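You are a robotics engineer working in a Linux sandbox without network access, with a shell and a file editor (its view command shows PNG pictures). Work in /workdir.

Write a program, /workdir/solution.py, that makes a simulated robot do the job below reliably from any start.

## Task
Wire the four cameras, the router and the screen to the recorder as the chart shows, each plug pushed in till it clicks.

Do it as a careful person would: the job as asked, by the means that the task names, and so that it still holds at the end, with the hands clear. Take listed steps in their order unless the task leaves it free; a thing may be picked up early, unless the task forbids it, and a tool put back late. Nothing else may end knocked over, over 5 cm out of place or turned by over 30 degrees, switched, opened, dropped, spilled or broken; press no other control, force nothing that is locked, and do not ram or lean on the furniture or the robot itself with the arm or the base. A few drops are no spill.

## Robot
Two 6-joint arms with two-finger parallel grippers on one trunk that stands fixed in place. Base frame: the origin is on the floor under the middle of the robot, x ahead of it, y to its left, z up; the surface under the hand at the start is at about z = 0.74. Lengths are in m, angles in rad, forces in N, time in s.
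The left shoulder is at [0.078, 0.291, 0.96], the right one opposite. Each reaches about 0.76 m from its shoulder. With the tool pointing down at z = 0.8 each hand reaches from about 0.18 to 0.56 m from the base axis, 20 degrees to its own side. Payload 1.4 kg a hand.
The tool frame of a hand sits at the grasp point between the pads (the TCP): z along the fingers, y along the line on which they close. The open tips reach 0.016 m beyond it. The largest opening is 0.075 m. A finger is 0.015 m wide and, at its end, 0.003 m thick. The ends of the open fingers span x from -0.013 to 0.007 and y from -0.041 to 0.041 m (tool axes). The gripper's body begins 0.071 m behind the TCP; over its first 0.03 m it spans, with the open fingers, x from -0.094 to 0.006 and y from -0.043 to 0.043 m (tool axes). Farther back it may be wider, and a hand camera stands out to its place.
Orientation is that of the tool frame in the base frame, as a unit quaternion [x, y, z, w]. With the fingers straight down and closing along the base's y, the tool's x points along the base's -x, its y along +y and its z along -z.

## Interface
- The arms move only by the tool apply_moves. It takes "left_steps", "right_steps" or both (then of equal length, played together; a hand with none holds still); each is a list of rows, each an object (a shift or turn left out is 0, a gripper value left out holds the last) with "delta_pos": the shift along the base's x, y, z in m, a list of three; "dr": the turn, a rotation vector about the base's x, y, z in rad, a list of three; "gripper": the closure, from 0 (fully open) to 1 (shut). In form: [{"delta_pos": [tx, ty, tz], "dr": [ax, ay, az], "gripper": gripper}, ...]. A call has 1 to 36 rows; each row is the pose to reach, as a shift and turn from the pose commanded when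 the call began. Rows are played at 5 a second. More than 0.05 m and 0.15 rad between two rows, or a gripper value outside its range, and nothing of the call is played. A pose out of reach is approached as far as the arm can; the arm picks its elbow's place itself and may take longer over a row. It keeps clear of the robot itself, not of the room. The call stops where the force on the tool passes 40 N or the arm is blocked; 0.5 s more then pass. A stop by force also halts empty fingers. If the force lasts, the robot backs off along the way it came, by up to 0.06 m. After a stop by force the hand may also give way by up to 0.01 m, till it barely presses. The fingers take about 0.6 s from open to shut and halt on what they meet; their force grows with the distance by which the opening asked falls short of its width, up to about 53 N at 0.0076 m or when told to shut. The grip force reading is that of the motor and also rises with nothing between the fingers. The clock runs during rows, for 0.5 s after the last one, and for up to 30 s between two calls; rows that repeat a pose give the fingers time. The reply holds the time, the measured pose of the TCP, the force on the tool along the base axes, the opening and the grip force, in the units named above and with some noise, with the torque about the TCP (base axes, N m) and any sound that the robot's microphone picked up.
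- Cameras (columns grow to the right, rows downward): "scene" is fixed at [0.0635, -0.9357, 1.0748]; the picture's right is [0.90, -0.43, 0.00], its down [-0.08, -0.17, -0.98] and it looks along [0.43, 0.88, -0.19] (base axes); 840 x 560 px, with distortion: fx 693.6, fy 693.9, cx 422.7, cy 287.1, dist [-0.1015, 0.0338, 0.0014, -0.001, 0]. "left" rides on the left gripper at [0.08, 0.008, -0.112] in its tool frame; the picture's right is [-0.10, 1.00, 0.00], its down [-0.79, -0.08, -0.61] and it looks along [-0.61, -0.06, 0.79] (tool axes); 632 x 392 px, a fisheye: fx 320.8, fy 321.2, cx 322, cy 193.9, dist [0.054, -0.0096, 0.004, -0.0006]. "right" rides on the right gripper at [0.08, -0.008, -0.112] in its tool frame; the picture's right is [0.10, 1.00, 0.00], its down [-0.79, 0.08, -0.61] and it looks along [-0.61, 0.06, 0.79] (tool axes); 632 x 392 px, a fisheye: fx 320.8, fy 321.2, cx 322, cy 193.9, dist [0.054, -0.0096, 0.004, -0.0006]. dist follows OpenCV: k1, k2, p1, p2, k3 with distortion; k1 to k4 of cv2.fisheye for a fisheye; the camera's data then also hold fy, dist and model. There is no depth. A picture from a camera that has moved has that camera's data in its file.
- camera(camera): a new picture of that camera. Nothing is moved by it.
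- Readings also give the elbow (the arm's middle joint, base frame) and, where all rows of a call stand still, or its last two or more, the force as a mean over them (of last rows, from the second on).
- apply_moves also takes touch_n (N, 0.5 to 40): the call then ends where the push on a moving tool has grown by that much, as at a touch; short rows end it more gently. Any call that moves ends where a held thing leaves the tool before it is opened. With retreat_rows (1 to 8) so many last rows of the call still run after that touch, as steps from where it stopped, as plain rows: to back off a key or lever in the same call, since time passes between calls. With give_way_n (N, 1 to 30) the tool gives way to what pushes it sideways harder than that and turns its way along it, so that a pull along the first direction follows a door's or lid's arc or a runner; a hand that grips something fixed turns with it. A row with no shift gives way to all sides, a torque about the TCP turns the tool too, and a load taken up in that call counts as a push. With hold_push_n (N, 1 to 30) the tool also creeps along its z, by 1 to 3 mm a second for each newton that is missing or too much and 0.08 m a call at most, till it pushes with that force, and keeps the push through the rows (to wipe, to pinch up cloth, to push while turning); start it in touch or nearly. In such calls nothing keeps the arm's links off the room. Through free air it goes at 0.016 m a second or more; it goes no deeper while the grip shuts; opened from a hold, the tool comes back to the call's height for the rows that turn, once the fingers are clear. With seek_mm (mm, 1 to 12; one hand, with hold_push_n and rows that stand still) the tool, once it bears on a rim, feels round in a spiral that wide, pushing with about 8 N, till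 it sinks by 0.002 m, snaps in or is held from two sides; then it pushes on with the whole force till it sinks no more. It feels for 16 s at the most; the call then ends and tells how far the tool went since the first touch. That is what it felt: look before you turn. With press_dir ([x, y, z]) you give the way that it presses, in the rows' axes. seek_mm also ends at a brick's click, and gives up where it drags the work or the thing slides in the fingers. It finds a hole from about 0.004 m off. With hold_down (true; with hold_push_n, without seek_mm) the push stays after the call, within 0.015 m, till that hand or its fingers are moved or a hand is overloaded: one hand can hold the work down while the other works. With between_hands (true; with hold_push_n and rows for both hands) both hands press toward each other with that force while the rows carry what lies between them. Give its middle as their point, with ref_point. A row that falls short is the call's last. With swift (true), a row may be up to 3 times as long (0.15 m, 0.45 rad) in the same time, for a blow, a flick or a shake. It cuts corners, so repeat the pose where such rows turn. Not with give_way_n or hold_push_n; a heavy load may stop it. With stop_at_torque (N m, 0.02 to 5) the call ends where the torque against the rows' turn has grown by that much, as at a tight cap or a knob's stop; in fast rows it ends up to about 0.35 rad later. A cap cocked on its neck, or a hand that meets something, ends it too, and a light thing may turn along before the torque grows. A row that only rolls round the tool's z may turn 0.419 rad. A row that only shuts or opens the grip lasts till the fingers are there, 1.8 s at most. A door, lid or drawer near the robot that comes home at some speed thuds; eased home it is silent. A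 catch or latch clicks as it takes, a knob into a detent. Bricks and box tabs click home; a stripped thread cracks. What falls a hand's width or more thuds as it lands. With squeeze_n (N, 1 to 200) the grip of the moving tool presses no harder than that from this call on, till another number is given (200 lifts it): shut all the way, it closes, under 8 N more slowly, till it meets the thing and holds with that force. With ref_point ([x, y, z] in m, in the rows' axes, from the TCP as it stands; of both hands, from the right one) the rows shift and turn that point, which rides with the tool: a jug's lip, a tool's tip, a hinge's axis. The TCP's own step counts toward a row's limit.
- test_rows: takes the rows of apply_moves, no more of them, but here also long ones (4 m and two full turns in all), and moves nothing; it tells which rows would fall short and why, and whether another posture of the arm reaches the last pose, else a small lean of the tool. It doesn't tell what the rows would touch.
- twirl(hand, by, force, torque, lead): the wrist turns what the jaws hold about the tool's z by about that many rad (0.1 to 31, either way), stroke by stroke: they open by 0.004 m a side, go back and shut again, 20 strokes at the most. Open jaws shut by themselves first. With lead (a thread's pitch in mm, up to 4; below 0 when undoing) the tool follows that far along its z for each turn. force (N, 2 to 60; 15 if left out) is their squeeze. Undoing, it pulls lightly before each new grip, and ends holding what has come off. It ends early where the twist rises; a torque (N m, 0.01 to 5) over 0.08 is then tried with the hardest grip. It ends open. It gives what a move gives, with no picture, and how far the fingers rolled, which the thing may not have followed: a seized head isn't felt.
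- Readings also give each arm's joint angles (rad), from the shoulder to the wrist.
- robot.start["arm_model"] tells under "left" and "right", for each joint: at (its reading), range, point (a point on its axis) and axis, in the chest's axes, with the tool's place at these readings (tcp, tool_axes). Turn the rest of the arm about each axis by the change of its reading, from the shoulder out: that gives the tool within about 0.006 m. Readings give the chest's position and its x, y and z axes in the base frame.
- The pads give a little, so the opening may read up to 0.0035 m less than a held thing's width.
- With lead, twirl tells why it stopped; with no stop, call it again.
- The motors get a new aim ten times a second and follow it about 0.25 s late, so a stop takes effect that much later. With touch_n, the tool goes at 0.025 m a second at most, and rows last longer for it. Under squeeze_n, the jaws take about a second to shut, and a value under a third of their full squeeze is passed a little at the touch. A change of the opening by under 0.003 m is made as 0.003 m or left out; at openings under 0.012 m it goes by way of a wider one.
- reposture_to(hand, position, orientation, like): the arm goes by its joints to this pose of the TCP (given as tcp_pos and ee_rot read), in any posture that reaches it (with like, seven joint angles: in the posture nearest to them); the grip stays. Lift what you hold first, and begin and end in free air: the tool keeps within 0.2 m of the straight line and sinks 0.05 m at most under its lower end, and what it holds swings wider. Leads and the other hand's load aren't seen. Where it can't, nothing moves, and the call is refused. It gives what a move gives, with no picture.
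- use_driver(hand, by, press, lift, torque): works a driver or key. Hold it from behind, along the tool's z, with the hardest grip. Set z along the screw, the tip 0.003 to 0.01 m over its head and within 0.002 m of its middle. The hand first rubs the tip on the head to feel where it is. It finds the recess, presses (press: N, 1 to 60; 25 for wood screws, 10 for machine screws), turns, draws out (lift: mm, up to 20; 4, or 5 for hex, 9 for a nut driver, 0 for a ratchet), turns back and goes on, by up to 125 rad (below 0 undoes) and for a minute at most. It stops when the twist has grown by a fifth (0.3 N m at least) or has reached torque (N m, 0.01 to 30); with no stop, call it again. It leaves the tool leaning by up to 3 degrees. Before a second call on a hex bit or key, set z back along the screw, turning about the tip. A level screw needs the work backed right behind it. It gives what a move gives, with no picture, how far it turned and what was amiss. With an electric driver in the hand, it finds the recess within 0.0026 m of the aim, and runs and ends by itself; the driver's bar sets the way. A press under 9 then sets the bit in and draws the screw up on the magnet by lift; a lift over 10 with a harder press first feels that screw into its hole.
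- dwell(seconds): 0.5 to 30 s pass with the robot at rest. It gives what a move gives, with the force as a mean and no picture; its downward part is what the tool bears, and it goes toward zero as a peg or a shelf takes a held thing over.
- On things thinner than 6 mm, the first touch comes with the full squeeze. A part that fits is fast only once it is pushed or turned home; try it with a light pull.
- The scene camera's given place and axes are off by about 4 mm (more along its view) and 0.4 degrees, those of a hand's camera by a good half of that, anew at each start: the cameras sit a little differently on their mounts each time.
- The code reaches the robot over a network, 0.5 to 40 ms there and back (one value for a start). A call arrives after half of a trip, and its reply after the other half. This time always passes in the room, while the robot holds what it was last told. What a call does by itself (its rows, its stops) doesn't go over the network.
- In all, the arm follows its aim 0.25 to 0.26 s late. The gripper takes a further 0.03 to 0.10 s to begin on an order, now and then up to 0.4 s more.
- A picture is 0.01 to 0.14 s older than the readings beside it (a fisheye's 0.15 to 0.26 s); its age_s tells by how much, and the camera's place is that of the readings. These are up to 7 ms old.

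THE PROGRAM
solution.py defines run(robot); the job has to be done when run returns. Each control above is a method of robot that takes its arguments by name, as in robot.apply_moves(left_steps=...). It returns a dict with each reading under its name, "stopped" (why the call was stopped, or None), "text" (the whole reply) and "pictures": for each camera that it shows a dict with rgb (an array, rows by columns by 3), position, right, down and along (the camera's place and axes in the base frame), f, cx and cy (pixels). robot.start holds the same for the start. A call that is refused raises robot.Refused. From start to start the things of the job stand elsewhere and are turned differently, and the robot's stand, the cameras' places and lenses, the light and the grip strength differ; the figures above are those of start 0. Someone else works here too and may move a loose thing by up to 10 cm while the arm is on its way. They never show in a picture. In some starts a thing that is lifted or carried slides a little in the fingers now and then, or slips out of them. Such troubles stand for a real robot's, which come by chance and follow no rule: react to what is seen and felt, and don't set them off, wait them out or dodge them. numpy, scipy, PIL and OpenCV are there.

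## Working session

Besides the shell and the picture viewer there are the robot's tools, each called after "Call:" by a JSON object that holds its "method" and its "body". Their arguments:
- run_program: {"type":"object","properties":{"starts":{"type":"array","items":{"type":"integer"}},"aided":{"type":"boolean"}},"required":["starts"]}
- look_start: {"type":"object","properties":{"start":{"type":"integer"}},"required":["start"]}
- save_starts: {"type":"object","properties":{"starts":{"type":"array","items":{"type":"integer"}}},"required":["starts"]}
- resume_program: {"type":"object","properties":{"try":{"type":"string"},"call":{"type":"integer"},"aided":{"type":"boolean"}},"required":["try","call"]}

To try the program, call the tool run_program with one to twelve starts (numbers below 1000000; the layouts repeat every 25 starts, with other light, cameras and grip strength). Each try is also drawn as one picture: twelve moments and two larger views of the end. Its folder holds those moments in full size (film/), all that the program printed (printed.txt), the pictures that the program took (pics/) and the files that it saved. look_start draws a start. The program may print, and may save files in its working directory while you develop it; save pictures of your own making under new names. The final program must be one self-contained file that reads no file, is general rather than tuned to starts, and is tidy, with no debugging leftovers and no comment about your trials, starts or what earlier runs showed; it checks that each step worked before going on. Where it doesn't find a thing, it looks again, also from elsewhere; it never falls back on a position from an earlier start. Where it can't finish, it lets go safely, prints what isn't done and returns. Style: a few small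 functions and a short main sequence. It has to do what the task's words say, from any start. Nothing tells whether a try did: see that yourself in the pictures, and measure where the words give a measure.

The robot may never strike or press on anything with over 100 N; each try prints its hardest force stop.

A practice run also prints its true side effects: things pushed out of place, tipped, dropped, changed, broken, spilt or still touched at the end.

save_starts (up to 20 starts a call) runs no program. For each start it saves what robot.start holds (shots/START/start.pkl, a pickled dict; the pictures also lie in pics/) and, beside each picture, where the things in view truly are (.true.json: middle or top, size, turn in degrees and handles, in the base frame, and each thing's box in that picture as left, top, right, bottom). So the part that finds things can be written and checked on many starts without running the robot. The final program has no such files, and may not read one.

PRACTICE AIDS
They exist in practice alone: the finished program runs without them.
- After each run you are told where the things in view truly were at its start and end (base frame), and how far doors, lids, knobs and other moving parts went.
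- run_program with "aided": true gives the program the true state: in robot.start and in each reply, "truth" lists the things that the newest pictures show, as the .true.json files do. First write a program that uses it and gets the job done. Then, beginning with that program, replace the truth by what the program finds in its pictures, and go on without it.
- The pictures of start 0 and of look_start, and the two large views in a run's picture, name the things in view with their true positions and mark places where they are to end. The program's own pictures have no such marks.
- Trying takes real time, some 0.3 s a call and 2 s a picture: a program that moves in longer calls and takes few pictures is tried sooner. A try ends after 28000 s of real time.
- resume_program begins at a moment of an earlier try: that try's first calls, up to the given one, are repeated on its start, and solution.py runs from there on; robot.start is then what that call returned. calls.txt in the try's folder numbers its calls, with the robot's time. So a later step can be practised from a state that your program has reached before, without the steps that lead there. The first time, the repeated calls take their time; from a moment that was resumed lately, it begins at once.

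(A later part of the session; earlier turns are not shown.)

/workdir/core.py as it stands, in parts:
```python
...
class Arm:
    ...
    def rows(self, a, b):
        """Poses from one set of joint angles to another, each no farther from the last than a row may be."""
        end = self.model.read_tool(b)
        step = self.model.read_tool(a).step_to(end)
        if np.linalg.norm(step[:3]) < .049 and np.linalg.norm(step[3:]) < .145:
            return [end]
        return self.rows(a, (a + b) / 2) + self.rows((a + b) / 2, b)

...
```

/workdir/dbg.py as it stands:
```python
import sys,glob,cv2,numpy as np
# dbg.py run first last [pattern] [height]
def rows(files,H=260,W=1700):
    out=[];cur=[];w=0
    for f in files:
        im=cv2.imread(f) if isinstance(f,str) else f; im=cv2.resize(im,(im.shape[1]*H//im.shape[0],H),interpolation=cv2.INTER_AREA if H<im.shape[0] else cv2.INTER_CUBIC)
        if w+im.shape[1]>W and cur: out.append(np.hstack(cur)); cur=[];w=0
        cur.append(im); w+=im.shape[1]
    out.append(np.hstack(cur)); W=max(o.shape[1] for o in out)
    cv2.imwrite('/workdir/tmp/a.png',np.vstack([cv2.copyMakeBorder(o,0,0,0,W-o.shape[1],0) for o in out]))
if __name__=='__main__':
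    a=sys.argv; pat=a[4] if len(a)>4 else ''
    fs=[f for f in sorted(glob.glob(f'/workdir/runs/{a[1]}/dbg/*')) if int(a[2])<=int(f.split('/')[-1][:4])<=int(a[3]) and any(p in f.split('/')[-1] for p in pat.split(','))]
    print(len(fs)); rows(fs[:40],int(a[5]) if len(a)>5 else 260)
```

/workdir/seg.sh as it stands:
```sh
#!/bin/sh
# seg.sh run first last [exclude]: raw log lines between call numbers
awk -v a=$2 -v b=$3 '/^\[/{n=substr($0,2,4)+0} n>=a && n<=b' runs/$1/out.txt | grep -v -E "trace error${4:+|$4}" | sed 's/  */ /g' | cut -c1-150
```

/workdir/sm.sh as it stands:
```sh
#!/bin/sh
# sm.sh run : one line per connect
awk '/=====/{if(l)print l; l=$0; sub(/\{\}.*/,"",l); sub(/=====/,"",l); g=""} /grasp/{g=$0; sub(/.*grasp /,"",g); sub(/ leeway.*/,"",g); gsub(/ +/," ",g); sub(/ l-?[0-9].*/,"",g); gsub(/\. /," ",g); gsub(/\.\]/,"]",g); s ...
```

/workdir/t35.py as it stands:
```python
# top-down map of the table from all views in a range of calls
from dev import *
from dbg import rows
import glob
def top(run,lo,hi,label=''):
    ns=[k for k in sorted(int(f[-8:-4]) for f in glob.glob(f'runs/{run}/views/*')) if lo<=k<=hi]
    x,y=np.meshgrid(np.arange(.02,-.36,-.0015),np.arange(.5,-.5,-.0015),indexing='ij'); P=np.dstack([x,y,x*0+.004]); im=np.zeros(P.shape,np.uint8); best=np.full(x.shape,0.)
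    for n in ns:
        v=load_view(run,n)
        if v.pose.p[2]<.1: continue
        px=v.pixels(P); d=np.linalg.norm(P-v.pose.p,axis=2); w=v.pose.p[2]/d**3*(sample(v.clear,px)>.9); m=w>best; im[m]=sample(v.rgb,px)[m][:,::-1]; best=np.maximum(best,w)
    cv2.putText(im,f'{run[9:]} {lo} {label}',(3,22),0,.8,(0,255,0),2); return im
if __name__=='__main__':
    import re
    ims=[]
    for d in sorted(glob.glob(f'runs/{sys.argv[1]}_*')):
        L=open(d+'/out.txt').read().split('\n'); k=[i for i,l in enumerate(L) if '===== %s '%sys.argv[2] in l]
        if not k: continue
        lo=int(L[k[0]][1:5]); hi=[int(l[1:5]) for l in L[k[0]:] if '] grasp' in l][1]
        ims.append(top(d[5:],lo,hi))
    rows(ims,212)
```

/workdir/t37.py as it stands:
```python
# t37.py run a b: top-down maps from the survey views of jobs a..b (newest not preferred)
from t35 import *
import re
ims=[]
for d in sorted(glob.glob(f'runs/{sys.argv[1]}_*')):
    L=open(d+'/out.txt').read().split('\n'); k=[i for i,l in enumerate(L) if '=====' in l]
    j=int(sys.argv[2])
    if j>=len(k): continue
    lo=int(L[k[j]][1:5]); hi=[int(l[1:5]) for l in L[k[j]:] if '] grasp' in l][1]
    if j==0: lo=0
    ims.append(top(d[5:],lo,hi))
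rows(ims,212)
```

Call:
{"method": "run_program", "body": {"starts": [77,85,86,88,90,91,93,95,97,99,76,83]}}

```text
start 77: the program ran to its end; ended at 738 s after 504 calls; force stops 0; side effects: none; picture: runs/028_start77/film.png
truly, at the start (base frame, m): blue lead middle [0.224, 0.17, 0.743]; blue plug middle [0.188, 0.023, 0.746], turned 174.0 degrees; blue plug middle [0.228, 0.019, 0.746], turned 174.0 degrees; yellow lead middle [0.261, -0.312, 0.744]; yellow plug middle [0.29, -0.163, 0.746], turned -19.0 degrees; yellow plug middle [0.322, -0.177, 0.746], turned -13.0 degrees; green lead middle [0.227, -0.254, 0.743]; green plug middle [0.203, -0.104, 0.746], turned 2.0 degrees; green plug middle [0.243, -0.106, 0.746], turned -4.0 degrees; red lead middle [0.291, 0.183, 0.743]; red plug middle [0.28, 0.033, 0.746], turned -177.0 degrees; red plug middle [0.32, 0.035, 0.746], turned -177.0 degrees; white lead middle [0.364, 0.238, 0.743]; white plug middle [0.361, 0.087, 0.746], turned -174.0 degrees; white plug middle [0.401, 0.091, 0.746], turned -174.0 degrees; black lead middle [0.344, -0.177, 0.743]
truly, at the end (base frame, m): blue lead middle [0.232, 0.248, 0.743]; blue plug middle [0.242, 0.113, 0.746], turned -155.0 degrees; blue plug middle [0.268, 0.091, 0.746], turned -172.0 degrees; yellow lead middle [0.321, 0.166, 0.765]; yellow plug middle [0.437, 0.325, 0.785], turned -90.0 degrees; yellow plug middle [0.436, -0.017, 0.785], turned -91.0 degrees; green lead middle [0.326, -0.243, 0.763]; green plug middle [0.436, -0.063, 0.785], turned -90.0 degrees; green plug middle [0.436, -0.425, 0.785], turned -91.0 degrees; red lead middle [0.29, 0.18, 0.743]; red plug middle [0.281, 0.033, 0.746], turned -179.0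 degrees; red plug middle [0.32, 0.03, 0.746], turned -174.0 degrees; white lead middle [0.314, 0.171, 0.77]; white plug middle [0.436, 0.075, 0.785], turned -92.0 degrees; white plug middle [0.436, 0.161, 0.785], turned -89.0 degrees; black lead middle [0.319, -0.266, 0.759]

start 85: the program ran to its end; ended at 636 s after 412 calls; force stops 0; side effects: none; picture: runs/028_start85/film.png
truly, at the start (base frame, m): blue lead middle [0.288, 0.261, 0.743]; blue plug middle [0.266, 0.111, 0.746], turned 179.0 degrees; blue plug middle [0.306, 0.111, 0.746], turned 179.0 degrees; yellow lead middle [0.354, -0.243, 0.743]; yellow plug middle [0.334, -0.094, 0.746], turned 0.0 degrees; yellow plug middle [0.374, -0.094, 0.746], turned 0.0 degrees; green lead middle [0.288, -0.229, 0.743]; green plug middle [0.26, -0.081, 0.746], turned 3.0 degrees; green plug middle [0.3, -0.079, 0.746], turned 3.0 degrees; red lead middle [0.36, 0.263, 0.744]; red plug middle [0.341, 0.113, 0.746], turned -180.0 degrees; red plug middle [0.381, 0.114, 0.746], turned -179.0 degrees; white lead middle [0.378, 0.14, 0.743]; white plug middle [0.36, -0.01, 0.746], turned -179.0 degrees; white plug middle [0.4, -0.009, 0.746], turned -179.0 degrees; black lead middle [0.444, -0.242, 0.743]
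truly, at the end (base frame, m): blue lead middle [0.288, 0.261, 0.743]; blue plug middle [0.266, 0.111, 0.746], turned 179.0 degrees; blue plug middle [0.306, 0.111, 0.746], turned 179.0 degrees; yellow lead middle [0.379, 0.15, 0.762]; yellow plug middle [0.487, 0.325, 0.785], turned -90.0 degrees; yellow plug middle [0.486, -0.017, 0.785], turned -90.0 degrees; green lead middle [0.28, -0.229, 0.743]; green plug middle [0.26, -0.081, 0.746], turned 3.0 degrees; green plug middle [0.277, -0.08, 0.746], turned 6.0 degrees; red lead middle [0.385, 0.273, 0.744]; red plug middle [0.342, 0.114, 0.746], turned 176.0 degrees; red plug middle [0.425, 0.136, 0.746], turned 171.0 degrees; white lead middle [0.423, 0.179, 0.771]; white plug middle [0.486, 0.075, 0.785], turned -91.0 degrees; white plug middle [0.486, 0.162, 0.785], turned -89.0 degrees; black lead middle [0.357, -0.244, 0.77]

start 86: the program ran to its end; ended at 728 s after 471 calls; force stops 0; side effects: none; picture: runs/028_start86/film.png
truly, at the start (base frame, m): blue lead middle [0.313, 0.198, 0.743]; blue plug middle [0.268, 0.054, 0.746], turned 170.0 degrees; blue plug middle [0.307, 0.047, 0.746], turned 170.0 degrees; yellow lead middle [0.36, -0.293, 0.744]; yellow plug middle [0.334, -0.144, 0.746], turned 0.0 degrees; yellow plug middle [0.374, -0.144, 0.746], turned 1.0 degrees; green lead middle [0.288, -0.206, 0.743]; green plug middle [0.228, -0.077, 0.746], turned 32.0 degrees; green plug middle [0.262, -0.055, 0.746], turned 32.0 degrees; red lead middle [0.323, 0.089, 0.744]; red plug middle [0.315, -0.06, 0.746], turned -175.0 degrees; red plug middle [0.355, -0.057, 0.746], turned -175.0 degrees; white lead middle [0.422, 0.118, 0.743]; white plug middle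 [0.392, -0.03, 0.746], turned 176.0 degrees; white plug middle [0.432, -0.032, 0.746], turned 176.0 degrees; black lead middle [0.417, -0.317, 0.744]
truly, at the end (base frame, m): blue lead middle [0.311, 0.199, 0.743]; blue plug middle [0.268, 0.054, 0.746], turned 171.0 degrees; blue plug middle [0.3, 0.049, 0.746], turned 166.0 degrees; yellow lead middle [0.389, 0.072, 0.761]; yellow plug middle [0.487, 0.275, 0.785], turned -90.0 degrees; yellow plug middle [0.486, -0.068, 0.785], turned -90.0 degrees; green lead middle [0.276, -0.207, 0.743]; green plug middle [0.224, -0.073, 0.746], turned 23.0 degrees; green plug middle [0.262, -0.055, 0.746], turned 31.0 degrees; red lead middle [0.322, 0.091, 0.744]; red plug middle [0.314, -0.06, 0.746], turned -169.0 degrees; red plug middle [0.368, -0.051, 0.746], turned -166.0 degrees; white lead middle [0.397, 0.141, 0.767]; white plug middle [0.486, 0.025, 0.785], turned -91.0 degrees; white plug middle [0.486, 0.111, 0.785], turned -89.0 degrees; black lead middle [0.396, -0.182, 0.771]

start 88: the program ran to its end; ended at 714 s after 467 calls; force stops 0; side effects: none; picture: runs/028_start88/film.png
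truly, at the start (base frame, m): blue lead middle [0.359, 0.2, 0.744]; blue plug middle [0.296, 0.063, 0.746], turned 158.0 degrees; blue plug middle [0.327, 0.053, 0.747], turned 160.0 degrees; yellow lead middle [0.396, -0.249, 0.745]; yellow plug middle [0.385, -0.099, 0.746], turned -3.0 degrees; yellow plug middle [0.415, -0.101, 0.746], turned 0.0 degrees; green lead middle [0.386, -0.269, 0.745]; green plug middle [0.302, -0.146, 0.746], turned 25.0 degrees; green plug middle [0.335, -0.126, 0.747], turned 25.0 degrees; red lead middle [0.378, 0.14, 0.745]; red plug middle [0.377, -0.008, 0.746], turned -178.0 degrees; red plug middle [0.417, -0.008, 0.746], turned -174.0 degrees; white lead middle [0.501, 0.217, 0.743]; white plug middle [0.466, 0.075, 0.746], turned 165.0 degrees; white plug middle [0.505, 0.064, 0.746], turned 165.0 degrees; black lead middle [0.435, -0.246, 0.746]
truly, at the end (base frame, m): blue lead middle [0.356, 0.201, 0.744]; blue plug middle [0.3, 0.063, 0.746], turned 166.0 degrees; blue plug middle [0.327, 0.052, 0.747], turned 160.0 degrees; yellow lead middle [0.482, 0.097, 0.783]; yellow plug middle [0.536, 0.324, 0.785], turned -88.0 degrees; yellow plug middle [0.536, -0.018, 0.785], turned -88.0 degrees; green lead middle [0.449, -0.19, 0.778]; green plug middle [0.494, -0.378, 0.75], turned 68.0 degrees; green plug middle [0.272, -0.101, 0.746], turned 78.0 degrees; red lead middle [0.411, 0.135, 0.752]; red plug middle [0.371, -0.011, 0.746], turned -174.0 degrees; red plug middle [0.451, 0.006, 0.758], turned 106.0 degrees; white lead middle [0.395, 0.135, 0.761]; white plug middle [0.536, 0.075, 0.785], turned -91.0 degrees; white plug middle [0.536, 0.162, 0.785], turned -90.0 degrees; black lead middle [0.469, -0.133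, 0.779]

start 90: the program ran to its end; ended at 659 s after 432 calls; force stops 0; side effects: none; picture: runs/028_start90/film.png
truly, at the start (base frame, m): blue lead middle [0.345, 0.082, 0.743]; blue plug middle [0.278, -0.048, 0.746], turned 152.0 degrees; blue plug middle [0.313, -0.067, 0.746], turned 152.0 degrees; yellow lead middle [0.404, -0.294, 0.744]; yellow plug middle [0.384, -0.145, 0.746], turned 0.0 degrees; yellow plug middle [0.424, -0.144, 0.746], turned 0.0 degrees; green lead middle [0.359, -0.37, 0.744]; green plug middle [0.29, -0.232, 0.746], turned 22.0 degrees; green plug middle [0.324, -0.228, 0.746], turned 19.0 degrees; red lead middle [0.427, 0.201, 0.743]; red plug middle [0.387, 0.056, 0.746], turned 171.0 degrees; red plug middle [0.425, 0.05, 0.747], turned 173.0 degrees; white lead middle [0.459, 0.095, 0.744]; white plug middle [0.441, -0.053, 0.746], turned 178.0 degrees; white plug middle [0.481, -0.055, 0.746], turned 178.0 degrees; black lead middle [0.495, -0.323, 0.743]
truly, at the end (base frame, m): blue lead middle [0.333, 0.164, 0.743]; blue plug middle [0.287, -0.009, 0.746], turned 163.0 degrees; blue plug middle [0.372, 0.065, 0.747], turned 144.0 degrees; yellow lead middle [0.449, 0.106, 0.77]; yellow plug middle [0.537, 0.275, 0.785], turned 90.0 degrees; yellow plug middle [0.536, -0.066, 0.785], turned 88.0 degrees; green lead middle [0.332, -0.443, 0.751]; green plug middle [0.268, -0.246, 0.746], turned 8.0 degrees; green plug middle [0.536, -0.475, 0.785], turned -90.0 degrees; red lead middle [0.42, 0.201, 0.745]; red plug middle [0.391, 0.053, 0.748], turned 179.0 degrees; red plug middle [0.41, 0.053, 0.747], turned 168.0 degrees; white lead middle [0.441, 0.123, 0.755]; white plug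 middle [0.536, 0.025, 0.785], turned -90.0 degrees; white plug middle [0.536, 0.112, 0.784], turned -90.0 degrees; black lead middle [0.393, -0.254, 0.757]

start 91: the program ran to its end; ended at 633 s after 419 calls; force stops 0; side effects: none; picture: runs/028_start91/film.png
truly, at the start (base frame, m): blue lead middle [0.406, 0.018, 0.746]; blue plug middle [0.302, -0.09, 0.746], turned 148.0 degrees; blue plug middle [0.336, -0.111, 0.746], turned 148.0 degrees; yellow lead middle [0.498, -0.424, 0.744]; yellow plug middle [0.482, -0.274, 0.746], turned -2.0 degrees; yellow plug middle [0.522, -0.275, 0.746], turned -2.0 degrees; green lead middle [0.363, -0.335, 0.743]; green plug middle [0.366, -0.184, 0.746], turned -8.0 degrees; green plug middle [0.405, -0.19, 0.746], turned -8.0 degrees; red lead middle [0.338, 0.137, 0.743]; red plug middle [0.373, -0.01, 0.746], turned -159.0 degrees; red plug middle [0.41, 0.004, 0.746], turned -159.0 degrees; white lead middle [0.467, 0.037, 0.743]; white plug middle [0.403, -0.094, 0.746], turned 152.0 degrees; white plug middle [0.438, -0.113, 0.746], turned 152.0 degrees; black lead middle [0.487, -0.341, 0.743]
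truly, at the end (base frame, m): blue lead middle [0.448, 0.075, 0.75]; blue plug middle [0.338, -0.004, 0.747], turned 144.0 degrees; blue plug middle [0.351, -0.051, 0.749], turned 148.0 degrees; yellow lead middle [0.468, 0.008, 0.779]; yellow plug middle [0.536, -0.118, 0.785], turned 91.0 degrees; yellow plug middle [0.536, 0.224, 0.785], turned 91.0 degrees; green lead middle [0.399, -0.369, 0.752]; green plug middle [0.39, -0.146, 0.746], turned -13.0 degrees; green plug middle [0.536, -0.525, 0.784], turned -90.0 degrees; red lead middle [0.407, 0.163, 0.743]; red plug middle [0.378, -0.01, 0.746], turned -180.0 degrees; red plug middle [0.411, 0.061, 0.746], turned 144.0 degrees; white lead middle [0.467, 0.082, 0.76]; white plug middle [0.536, -0.025, 0.785], turned -91.0 degrees; white plug middle [0.536, 0.061, 0.785], turned -89.0 degrees; black lead middle [0.465, -0.296, 0.768]

start 93: the program ran to its end; ended at 645 s after 420 calls; force stops 0; side effects: none; picture: runs/028_start93/film.png
truly, at the start (base frame, m): blue lead middle [0.25, 0.15, 0.742]; blue plug middle [0.292, 0.005, 0.746], turned -156.0 degrees; blue plug middle [0.329, 0.022, 0.746], turned -156.0 degrees; yellow lead middle [0.404, -0.243, 0.743]; yellow plug middle [0.384, -0.094, 0.746], turned 0.0 degrees; yellow plug middle [0.424, -0.094, 0.746], turned 0.0 degrees; green lead middle [0.284, -0.266, 0.743]; green plug middle [0.3, -0.116, 0.746], turned -14.0 degrees; green plug middle [0.338, -0.125, 0.746], turned -14.0 degrees; red lead middle [0.446, 0.222, 0.743]; red plug middle [0.37, 0.093, 0.746], turned 162.0 degrees; red plug middle [0.416, 0.07, 0.747], turned 162.0 degrees; white lead middle [0.455, 0.139, 0.744]; white plug middle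 [0.431, -0.011, 0.746], turned -179.0 degrees; white plug middle [0.471, -0.01, 0.746], turned 178.0 degrees; black lead middle [0.497, -0.272, 0.743]
truly, at the end (base frame, m): blue lead middle [0.235, 0.193, 0.738]; blue plug middle [0.32, 0.065, 0.746], turned -143.0 degrees; blue plug middle [0.328, 0.083, 0.746], turned -147.0 degrees; yellow lead middle [0.42, 0.159, 0.76]; yellow plug middle [0.536, 0.325, 0.785], turned -90.0 degrees; yellow plug middle [0.536, -0.017, 0.785], turned -91.0 degrees; green lead middle [0.339, -0.335, 0.751]; green plug middle [0.304, -0.115, 0.746], turned -6.0 degrees; green plug middle [0.536, -0.425, 0.785], turned -90.0 degrees; red lead middle [0.383, 0.26, 0.746]; red plug middle [0.348, 0.101, 0.746], turned -179.0 degrees; red plug middle [0.471, 0.131, 0.764], turned -157.0 degrees; white lead middle [0.439, 0.174, 0.754]; white plug middle [0.536, 0.075, 0.784], turned -90.0 degrees; white plug middle [0.536, 0.161, 0.785], turned -89.0 degrees; black lead middle [0.393, -0.22, 0.761]

start 95: the program ran to its end; ended at 630 s after 422 calls; force stops 0; side effects: none; picture: runs/028_start95/film.png
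truly, at the start (base frame, m): blue lead middle [0.215, 0.019, 0.743]; blue plug middle [0.211, -0.132, 0.746], turned -174.0 degrees; blue plug middle [0.251, -0.127, 0.746], turned -174.0 degrees; yellow lead middle [0.381, -0.397, 0.745]; yellow plug middle [0.345, -0.255, 0.746], turned 7.0 degrees; yellow plug middle [0.374, -0.244, 0.746], turned 1.0 degrees; green lead middle [0.293, -0.343, 0.743]; green plug middle [0.254, -0.195, 0.746], turned 8.0 degrees; green plug middle [0.295, -0.195, 0.746], turned 7.0 degrees; red lead middle [0.377, 0.032, 0.744]; red plug middle [0.333, -0.113, 0.746], turned 169.0 degrees; red plug middle [0.369, -0.118, 0.746], turned 178.0 degrees; white lead middle [0.424, 0.013, 0.744]; white plug middle [0.428, -0.138, 0.746], turned -176.0 degrees; white plug middle [0.464, -0.131, 0.746], turned -170.0 degrees; black lead middle [0.42, -0.453, 0.743]
truly, at the end (base frame, m): blue lead middle [0.215, 0.019, 0.743]; blue plug middle [0.211, -0.132, 0.746], turned -174.0 degrees; blue plug middle [0.251, -0.127, 0.746], turned -174.0 degrees; yellow lead middle [0.372, 0.01, 0.771]; yellow plug middle [0.486, 0.175, 0.785], turned -89.0 degrees; yellow plug middle [0.486, -0.167, 0.785], turned -91.0 degrees; green lead middle [0.302, -0.451, 0.752]; green plug middle [0.262, -0.216, 0.746], turned 4.0 degrees; green plug middle [0.486, -0.575, 0.785], turned -90.0 degrees; red lead middle [0.364, 0.038, 0.744]; red plug middle [0.338, -0.105, 0.746], turned 175.0 degrees; red plug middle [0.353, -0.114, 0.746], turned 174.0 degrees; white lead middle [0.394, 0.031, 0.757]; white plug middle [0.486, -0.075, 0.785], turned 90.0 degrees; white plug middle [0.486, 0.012, 0.785], turned -90.0 degrees; black lead middle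 [0.358, -0.391, 0.768]

start 97: the program ran to its end; ended at 649 s after 421 calls; force stops 0; side effects: none; picture: runs/028_start97/film.png
truly, at the start (base frame, m): blue lead middle [0.297, 0.241, 0.744]; blue plug middle [0.284, 0.09, 0.746], turned -177.0 degrees; blue plug middle [0.324, 0.093, 0.746], turned -177.0 degrees; yellow lead middle [0.442, -0.311, 0.744]; yellow plug middle [0.384, -0.179, 0.746], turned 13.0 degrees; yellow plug middle [0.415, -0.157, 0.746], turned 16.0 degrees; green lead middle [0.383, -0.204, 0.743]; green plug middle [0.303, -0.08, 0.746], turned 23.0 degrees; green plug middle [0.336, -0.058, 0.746], turned 26.0 degrees; red lead middle [0.353, 0.247, 0.743]; red plug middle [0.386, 0.101, 0.746], turned -161.0 degrees; red plug middle [0.424, 0.114, 0.746], turned -159.0 degrees; white lead middle [0.462, 0.166, 0.743]; white plug middle [0.461, 0.013, 0.746], turned -164.0 degrees; white plug middle [0.5, 0.024, 0.746], turned -164.0 degrees; black lead middle [0.497, -0.215, 0.743]
truly, at the end (base frame, m): blue lead middle [0.289, 0.245, 0.744]; blue plug middle [0.283, 0.092, 0.746], turned -169.0 degrees; blue plug middle [0.343, 0.103, 0.746], turned -168.0 degrees; yellow lead middle [0.444, 0.156, 0.771]; yellow plug middle [0.537, 0.325, 0.785], turned -90.0 degrees; yellow plug middle [0.536, -0.016, 0.785], turned -92.0 degrees; green lead middle [0.375, -0.276, 0.752]; green plug middle [0.382, -0.039, 0.747], turned 2.0 degrees; green plug middle [0.535, -0.425, 0.784], turned -90.0 degrees; red lead middle [0.352, 0.246, 0.743]; red plug middle [0.388, 0.099, 0.746], turned -157.0 degrees; red plug middle [0.424, 0.114, 0.746], turned -159.0 degrees; white lead middle [0.413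, 0.172, 0.757]; white plug middle [0.536, 0.075, 0.785], turned -89.0 degrees; white plug middle [0.536, 0.162, 0.784], turned -90.0 degrees; black lead middle [0.405, -0.236, 0.759]

start 99: the program ran to its end; ended at 673 s after 432 calls; force stops 0; side effects: none; picture: runs/028_start99/film.png
truly, at the start (base frame, m): blue lead middle [0.248, 0.137, 0.743]; blue plug middle [0.176, 0.005, 0.746], turned 159.0 degrees; blue plug middle [0.213, -0.009, 0.746], turned 159.0 degrees; yellow lead middle [0.304, -0.293, 0.743]; yellow plug middle [0.284, -0.144, 0.746], turned 0.0 degrees; yellow plug middle [0.324, -0.144, 0.746], turned 0.0 degrees; green lead middle [0.221, -0.36, 0.743]; green plug middle [0.213, -0.209, 0.746], turned -5.0 degrees; green plug middle [0.253, -0.212, 0.746], turned -5.0 degrees; red lead middle [0.334, 0.198, 0.744]; red plug middle [0.286, 0.056, 0.746], turned 171.0 degrees; red plug middle [0.323, 0.046, 0.746], turned 171.0 degrees; white lead middle [0.363, 0.189, 0.745]; white plug middle [0.383, 0.047, 0.746], turned -161.0 degrees; white plug middle [0.414, 0.043, 0.746], turned -166.0 degrees; black lead middle [0.373, -0.311, 0.743]
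truly, at the end (base frame, m): blue lead middle [0.251, 0.153, 0.747]; blue plug middle [0.176, 0.001, 0.746], turned 168.0 degrees; blue plug middle [0.352, 0.025, 0.75], turned -165.0 degrees; yellow lead middle [0.319, 0.111, 0.766]; yellow plug middle [0.436, 0.275, 0.785], turned -89.0 degrees; yellow plug middle [0.436, -0.067, 0.785], turned -91.0 degrees; green lead middle [0.209, -0.359, 0.743]; green plug middle [0.213, -0.209, 0.746], turned -4.0 degrees; green plug middle [0.253, -0.214, 0.746], turned -9.0 degrees; red lead middle [0.362, 0.195, 0.746]; red plug middle [0.291, 0.057, 0.746], turned 156.0 degrees; red plug middle [0.333, 0.052, 0.748], turned 157.0 degrees; white lead middle [0.34, 0.142, 0.758]; white plug middle [0.436, 0.025, 0.784], turned -91.0 degrees; white plug middle [0.436, 0.112, 0.785], turned -90.0 degrees; black lead middle [0.326, -0.311, 0.776]

start 76: the program ran to its end; ended at 670 s after 428 calls; force stops 0; side effects: none; picture: runs/028_start76/film.png
truly, at the start (base frame, m): blue lead middle [0.255, 0.177, 0.743]; blue plug middle [0.262, 0.026, 0.746], turned -170.0 degrees; blue plug middle [0.301, 0.033, 0.746], turned -170.0 degrees; yellow lead middle [0.291, -0.381, 0.743]; yellow plug middle [0.328, -0.235, 0.746], turned -20.0 degrees; yellow plug middle [0.345, -0.243, 0.746], turned -12.0 degrees; green lead middle [0.378, -0.262, 0.748]; green plug middle [0.292, -0.142, 0.746], turned 28.0 degrees; green plug middle [0.327, -0.122, 0.746], turned 30.0 degrees; red lead middle [0.34, 0.11, 0.743]; red plug middle [0.325, -0.04, 0.746], turned -178.0 degrees; red plug middle [0.365, -0.039, 0.746], turned -178.0 degrees; white lead middle [0.446, 0.135, 0.743]; white plug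 middle [0.429, -0.01, 0.746], turned 172.0 degrees; white plug middle [0.468, -0.016, 0.746], turned 172.0 degrees; black lead middle [0.399, -0.277, 0.743]
truly, at the end (base frame, m): blue lead middle [0.254, 0.178, 0.743]; blue plug middle [0.265, 0.027, 0.746], turned -165.0 degrees; blue plug middle [0.311, 0.038, 0.746], turned -163.0 degrees; yellow lead middle [0.342, -0.127, 0.753]; yellow plug middle [0.291, 0.002, 0.748], turned 147.0 degrees; yellow plug middle [0.486, -0.067, 0.785], turned 90.0 degrees; green lead middle [0.382, -0.217, 0.745]; green plug middle [0.342, -0.065, 0.747], turned 15.0 degrees; green plug middle [0.364, -0.083, 0.746], turned 17.0 degrees; red lead middle [0.339, 0.124, 0.743]; red plug middle [0.344, -0.019, 0.746], turned -162.0 degrees; red plug middle [0.365, -0.029, 0.746], turned 180.0 degrees; white lead middle [0.342, 0.07, 0.767]; white plug middle [0.486, 0.026, 0.785], turned -92.0 degrees; white plug middle [0.486, 0.112, 0.785], turned -89.0 degrees; black lead middle [0.412, -0.317, 0.766]

start 83: the program ran to its end; ended at 643 s after 435 calls; force stops 0; side effects: none; picture: runs/028_start83/film.png
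truly, at the start (base frame, m): blue lead middle [0.295, 0.03, 0.743]; blue plug middle [0.26, -0.117, 0.746], turned 174.0 degrees; blue plug middle [0.3, -0.121, 0.746], turned 174.0 degrees; yellow lead middle [0.359, -0.434, 0.743]; yellow plug middle [0.34, -0.285, 0.746], turned 0.0 degrees; yellow plug middle [0.38, -0.285, 0.746], turned 0.0 degrees; green lead middle [0.22, -0.376, 0.743]; green plug middle [0.255, -0.229, 0.746], turned -21.0 degrees; green plug middle [0.293, -0.244, 0.746], turned -21.0 degrees; red lead middle [0.395, 0.134, 0.743]; red plug middle [0.338, -0.006, 0.746], turned 165.0 degrees; red plug middle [0.376, -0.016, 0.746], turned 165.0 degrees; white lead middle [0.462, 0.035, 0.744]; white plug middle [0.419, -0.102, 0.746], turned 158.0 degrees; white plug middle [0.456, -0.117, 0.746], turned 158.0 degrees; black lead middle [0.409, -0.358, 0.743]
truly, at the end (base frame, m): blue lead middle [0.272, 0.065, 0.743]; blue plug middle [0.27, -0.085, 0.746], turned -170.0 degrees; blue plug middle [0.319, -0.081, 0.746], turned -174.0 degrees; yellow lead middle [0.37, 0.058, 0.765]; yellow plug middle [0.486, 0.225, 0.785], turned -90.0 degrees; yellow plug middle [0.486, -0.117, 0.785], turned -90.0 degrees; green lead middle [0.287, -0.435, 0.752]; green plug middle [0.248, -0.214, 0.746], turned -4.0 degrees; green plug middle [0.486, -0.525, 0.785], turned -90.0 degrees; red lead middle [0.336, 0.132, 0.745]; red plug middle [0.434, 0.022, 0.749], turned -133.0 degrees; red plug middle [0.376, -0.011, 0.746], turned -168.0 degrees; white lead middle [0.395, 0.085, 0.754]; white plug middle [0.486, -0.025, 0.785], turned -91.0 degrees; white plug middle [0.486, 0.062, 0.784], turned -90.0 degrees; black lead middle [0.349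, -0.339, 0.76]
```

```bash
cd /workdir; cat > all.sh <<'E'
#!/bin/sh
for d in runs/$1_*; do r=$(basename $d); echo "--- $r $(tail -1 $d/out.txt)"; ./sm.sh $r | grep -v -E "^[^|]*\|[^|]* OK( \|)*$" | cut -c1-${2:-420}; done
E
chmod +x all.sh; ./all.sh 028; cat > t39.py <<'E'
# maps of every look round in dress
from t35 import *
import re
ims=[]
for d in sorted(glob.glob(f'runs/{sys.argv[1]}_*')):
    for l in open(d+'/out.txt'):
        if '] swing '+sys.argv[2] in l:
            n=int(l[1:5]); im=top(d[5:],n-2,n); im=im[:,333-50:-30] if sys.argv[2]=='black' else im[:,30:333+50]; im=im.copy()
            cv2.putText(im,f'{d[14:]} {n}',(3,245),0,.8,(0,255,0),2)
            o=283 if sys.argv[2]=='black' else 30
            for m in re.findall(r"'\[(.*?)\]",l):
                x,y,_=map(float,m.split()); cv2.circle(im,(int((500-y)/1.5)-o,int((20-x)/1.5)),7,(255,0,255),2)
            ims.append(im)
rows(ims,190)
E
python3 t39.py 028 white; cp tmp/a.png tmp/b.png; python3 t39.py 028 black
```

```text
--- 028_start76 [ 428  670.1] END real 1208 cpu 51 missing {'4', 'PORCH', '1', 'YARD', 'JETTY', '3', 'GATE'}
[ 246  380.7]  4 ('yellow', '2')  |r[-157 -152] 70 q0.66 D 0 t0.68 !lead_alone |r[-168 -147] 82 q0.69 IND -110 t0.25 L |r[-178 -44] 62 q0.63 D -4 t0.68 R F L |r[-87 3] 64 q0.86 D 0 t0.68 OK
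[ 396  608.1]  5 ('yellow', 'YARD')  |r[-240 77] 134 q0.88 IND 0 t0.25 L
--- 028_start77 [ 504  737.7] END real 1376 cpu 56 missing {'GATE', '4', 'JETTY', '1'}
--- 028_start83 [ 435  643.1] END real 1289 cpu 46 missing {'1', '3', 'JETTY', 'GATE', '4'}
--- 028_start85 [ 412  635.6] END real 1154 cpu 45 missing {'4', '3', 'GATE', 'JETTY', '1', 'PORCH'}
[ 296  454.1]  5 ('yellow', 'YARD')  |l[-181 75] 83 q0.84 D 0 t0.25 R F L |l[-98 100] -52 q0.67 D 0 t0.76 R OK
--- 028_start86 [ 471  728.4] END real 1481 cpu 50 missing {'PORCH', '3', 'GATE', '1', 'JETTY', '4'}
[ 321  483.9]  5 ('yellow', 'YARD')  |r[-175 -12] 77 q0.88 IND 0 t0.25 L |l[-99 71] -34 q0.77 D 0 t0.76 r- F L |l[-76 339] -12 q0.84 D 0 t0.76 R OK
--- 028_start88 [ 467  713.9] END real 1720 cpu 48 missing {'3', 'PORCH', '4', 'GATE', 'JETTY', '1'}
[ 399  602.5]  6 ('green', 'PORCH')  |r[-265 64] 180 q0.62 D 0 t0.25 R !the_socket
--- 028_start90 [ 432  658.9] END real 1410 cpu 52 missing {'JETTY', 'GATE', '1', '3', '4'}
[ 283  418.6]  5 ('yellow', 'YARD')  |r[-177 62] 115 q0.56 IND 0 t0.25 L |l[-133 69] 11 q0.57 D 0 t0.76 R OK |
--- 028_start91 [ 419  632.5] END real 1355 cpu 51 missing {'1', '4', '3', 'GATE', 'JETTY'}
[ 215  331.5]  4 ('yellow', '2')  |r[ -29 -136] 82 q0.68 IND -122 t0.25 L |r[-69 22] 66 q0.90 D 0 t0.68 OK
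[ 274  417.9]  5 ('yellow', 'YARD')  |r[-117 -171] -76 q0.77 IND 4 t0.25 L |l[-232 46] -1 q0.84 D 0 t0.25 R OK
--- 028_start93 [ 420  644.5] END real 1243 cpu 46 missing {'1', '4', '3', 'GATE', 'JETTY'}
[ 280  423.1]  5 ('yellow', 'YARD')  |r[-199 25] 89 q0.79 IND 0 t0.25 L |l[-174 58] 32 q0.91 D 0 t0.76 OK | | |
--- 028_start95 [ 422  630.2] END real 1191 cpu 45 missing {'1', '4', 'JETTY', 'GATE', '3'}
--- 028_start97 [ 421  648.6] END real 1290 cpu 45 missing {'JETTY', '3', '1', 'GATE', '4'}
[ 272  416.4]  5 ('yellow', 'YARD')  |r[-231 -49] 92 q0.74 IND -38 t0.25 L |l[-201 91] 4 q0.81 D 0 t0.76 R OK |
--- 028_start99 [ 432  673.3] END real 1319 cpu 45 missing {'JETTY', '4', 'PORCH', '1', '3', 'GATE'}
[ 328  503.1]  5 ('yellow', 'YARD')  |r[-168 75] 79 q0.83 IND 0 t0.25 L |l[-84 90] 16 q0.93 D 0 t0.76 OK | | |
```

View /workdir/tmp/b.png

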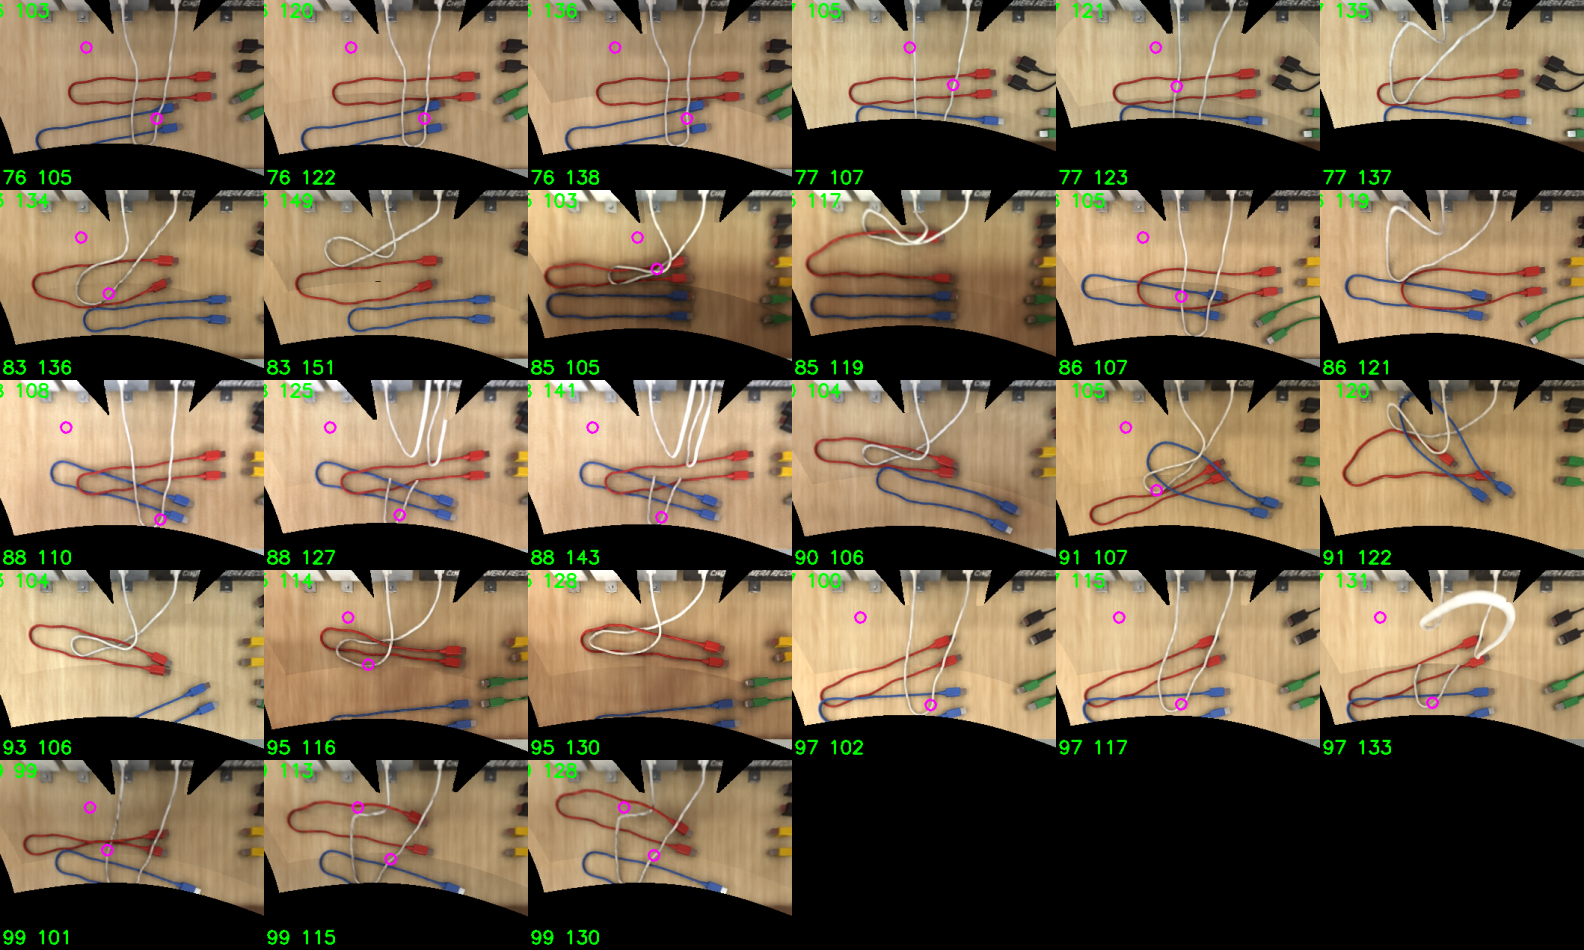

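View /workdir/tmp/a.png

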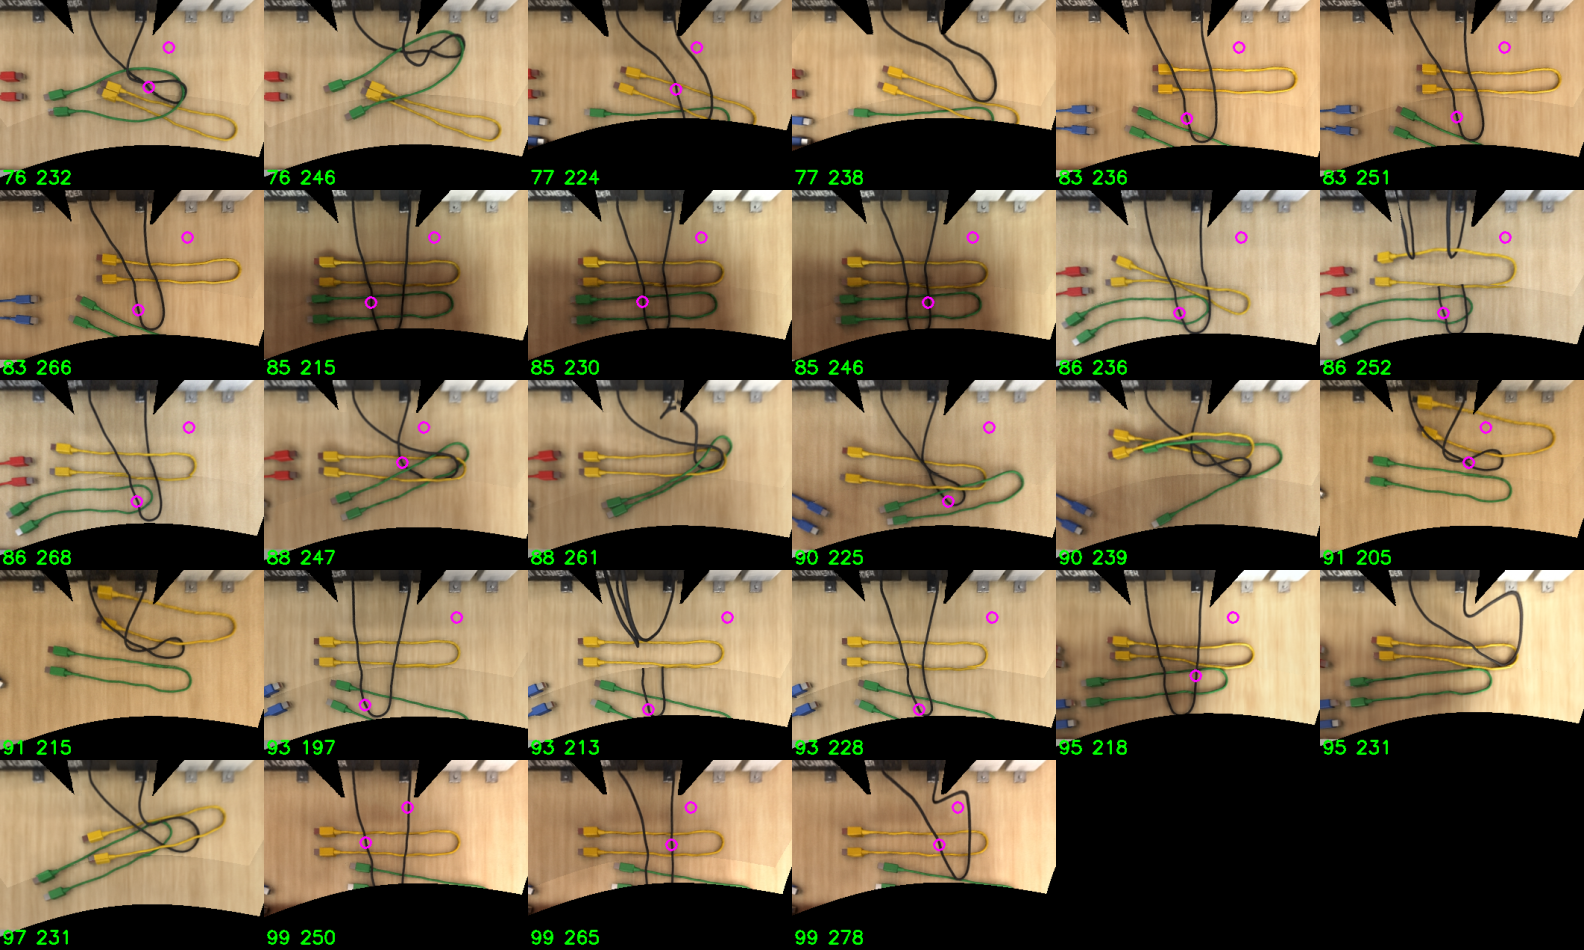

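```bash
cd /workdir && python3 t39.py 028 yellow; cp tmp/a.png tmp/b.png; python3 t37.py 028 5; ./seg.sh 028_start88 399 470 "spot|push|slip"
```

```text
[ 399 602.5] swing yellow None
[ 399 602.5] DRESSED yellow
[ 399 602.5] ===== 6 ('green', 'PORCH') {} resume at 398
[ 408 614.7] grasp r at [-258. 65.] -178 q0.83 D 0 t0.25 l0 w-0.3 o27 leeway 0.16 room 0.082 hazard 4.2
[ 411 624.8] grasp r at [-265. 64.] 180 q0.62 D 0 t0.25 l0 w-0.3 o31 leeway 0.13 room 0.089 hazard 0.0
[ 413 627.4] refined [-271. 65.2 0.3] ypr[-178. -0.1 -9.8] 0.45 marks 0
[ 416 632.6] shut 0.0121 58.1 pad [ 0.1 -0. 8. ] tilt 0.25 tipz 8.9
[ 417 634.4] meet [-221.8 87.7 126.9] ypr[ 89.6 -22.7 -0.5] width 12.1 pad [ 0.1 -0. 8. ] tilt 0.25
[ 428 651.2] nose True 10.5 [32.5 1.2 2.3]
[ 433 660.1] measure 0.73 [-0.4 -1.9 -0.6] [ 0. -5.3 -0.1] pad [-2.6 3.3 -1.5] tilt 0.66
[ 435 664.1] anew 15.2 [ 0.4 -1.8 0.2]
[ 438 671.9] REGRIP True
[ 445 680.2] measure 0.59 [-0.7 1.6 -1.9] [-0.2 -0.5 0.3] pad [ 0.8 -1.6 2. ] tilt 0.75
[ 448 685.6] off [ 7. 0. -9. 5. -48. 27.] [5.5, 2.0, 0.1] tcp [ -79.8 -187.8 90.5]
[ 449 687.3] off [ 17. 1. 1. 23. -49. 23.] [2.6, 3.2, 0.2] tcp [ -83.8 -290.8 84. ]
[ 450 689.0] off [ 32. -1. 16. 27. -82. 48.] [-3.4, 5.0, -0.1] tcp [ -67.2 -344.4 80. ]
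[ 451 690.5] off [ 22. -1. 10. 36. -87. 38.] [-3.5, 5.4, 0.7] tcp [ -51.8 -347.8 51.9]
[ 454 693.5] felt -4.3
[ 455 696.1] off [ 33. 5. 10. 26. -95. 36.] [-5.0, 7.8, 1.4] tcp [ -36.6 -352.3 50.2]
[ 457 698.8] off [ 36. 8. 5. 13. -95. 25.] [-4.1, 8.7, 0.9] tcp [ -32.9 -351.7 51.9]
[ 459 701.4] off [ 36. 5. 6. 9. -89. 14.] [-5.4, 11.5, 0.9] tcp [ -32.3 -353.4 53.3]
[ 464 707.0] setback the plug sticks in the socket
green lead to PORCH: the plug sticks in the socket
[ 466 710.0] off [-18. 17. -34. -80. 46. -35.] [1.1, -0.3, -3.1] tcp [ -12.2 -451.6 125.4]
[ 466 710.0] let go 14.9 [ -12.2 -451.6 125.4]
[ 467 713.9] off [-12. 5. -70. -7. 58. -40.] [-0.4, -1.6, -2.1] tcp [-225.6 -403.6 247.9]
not done: no plug is home in 1
not done: no plug is home in 3
not done: no plug is home in 4
not done: no plug is home in GATE
not done: no plug is home in JETTY
not done: no plug is home in PORCH
[ 467 713.9] END real 1720 cpu 48 missing {'3', 'PORCH', '4', 'GATE', 'JETTY', '1'}
```

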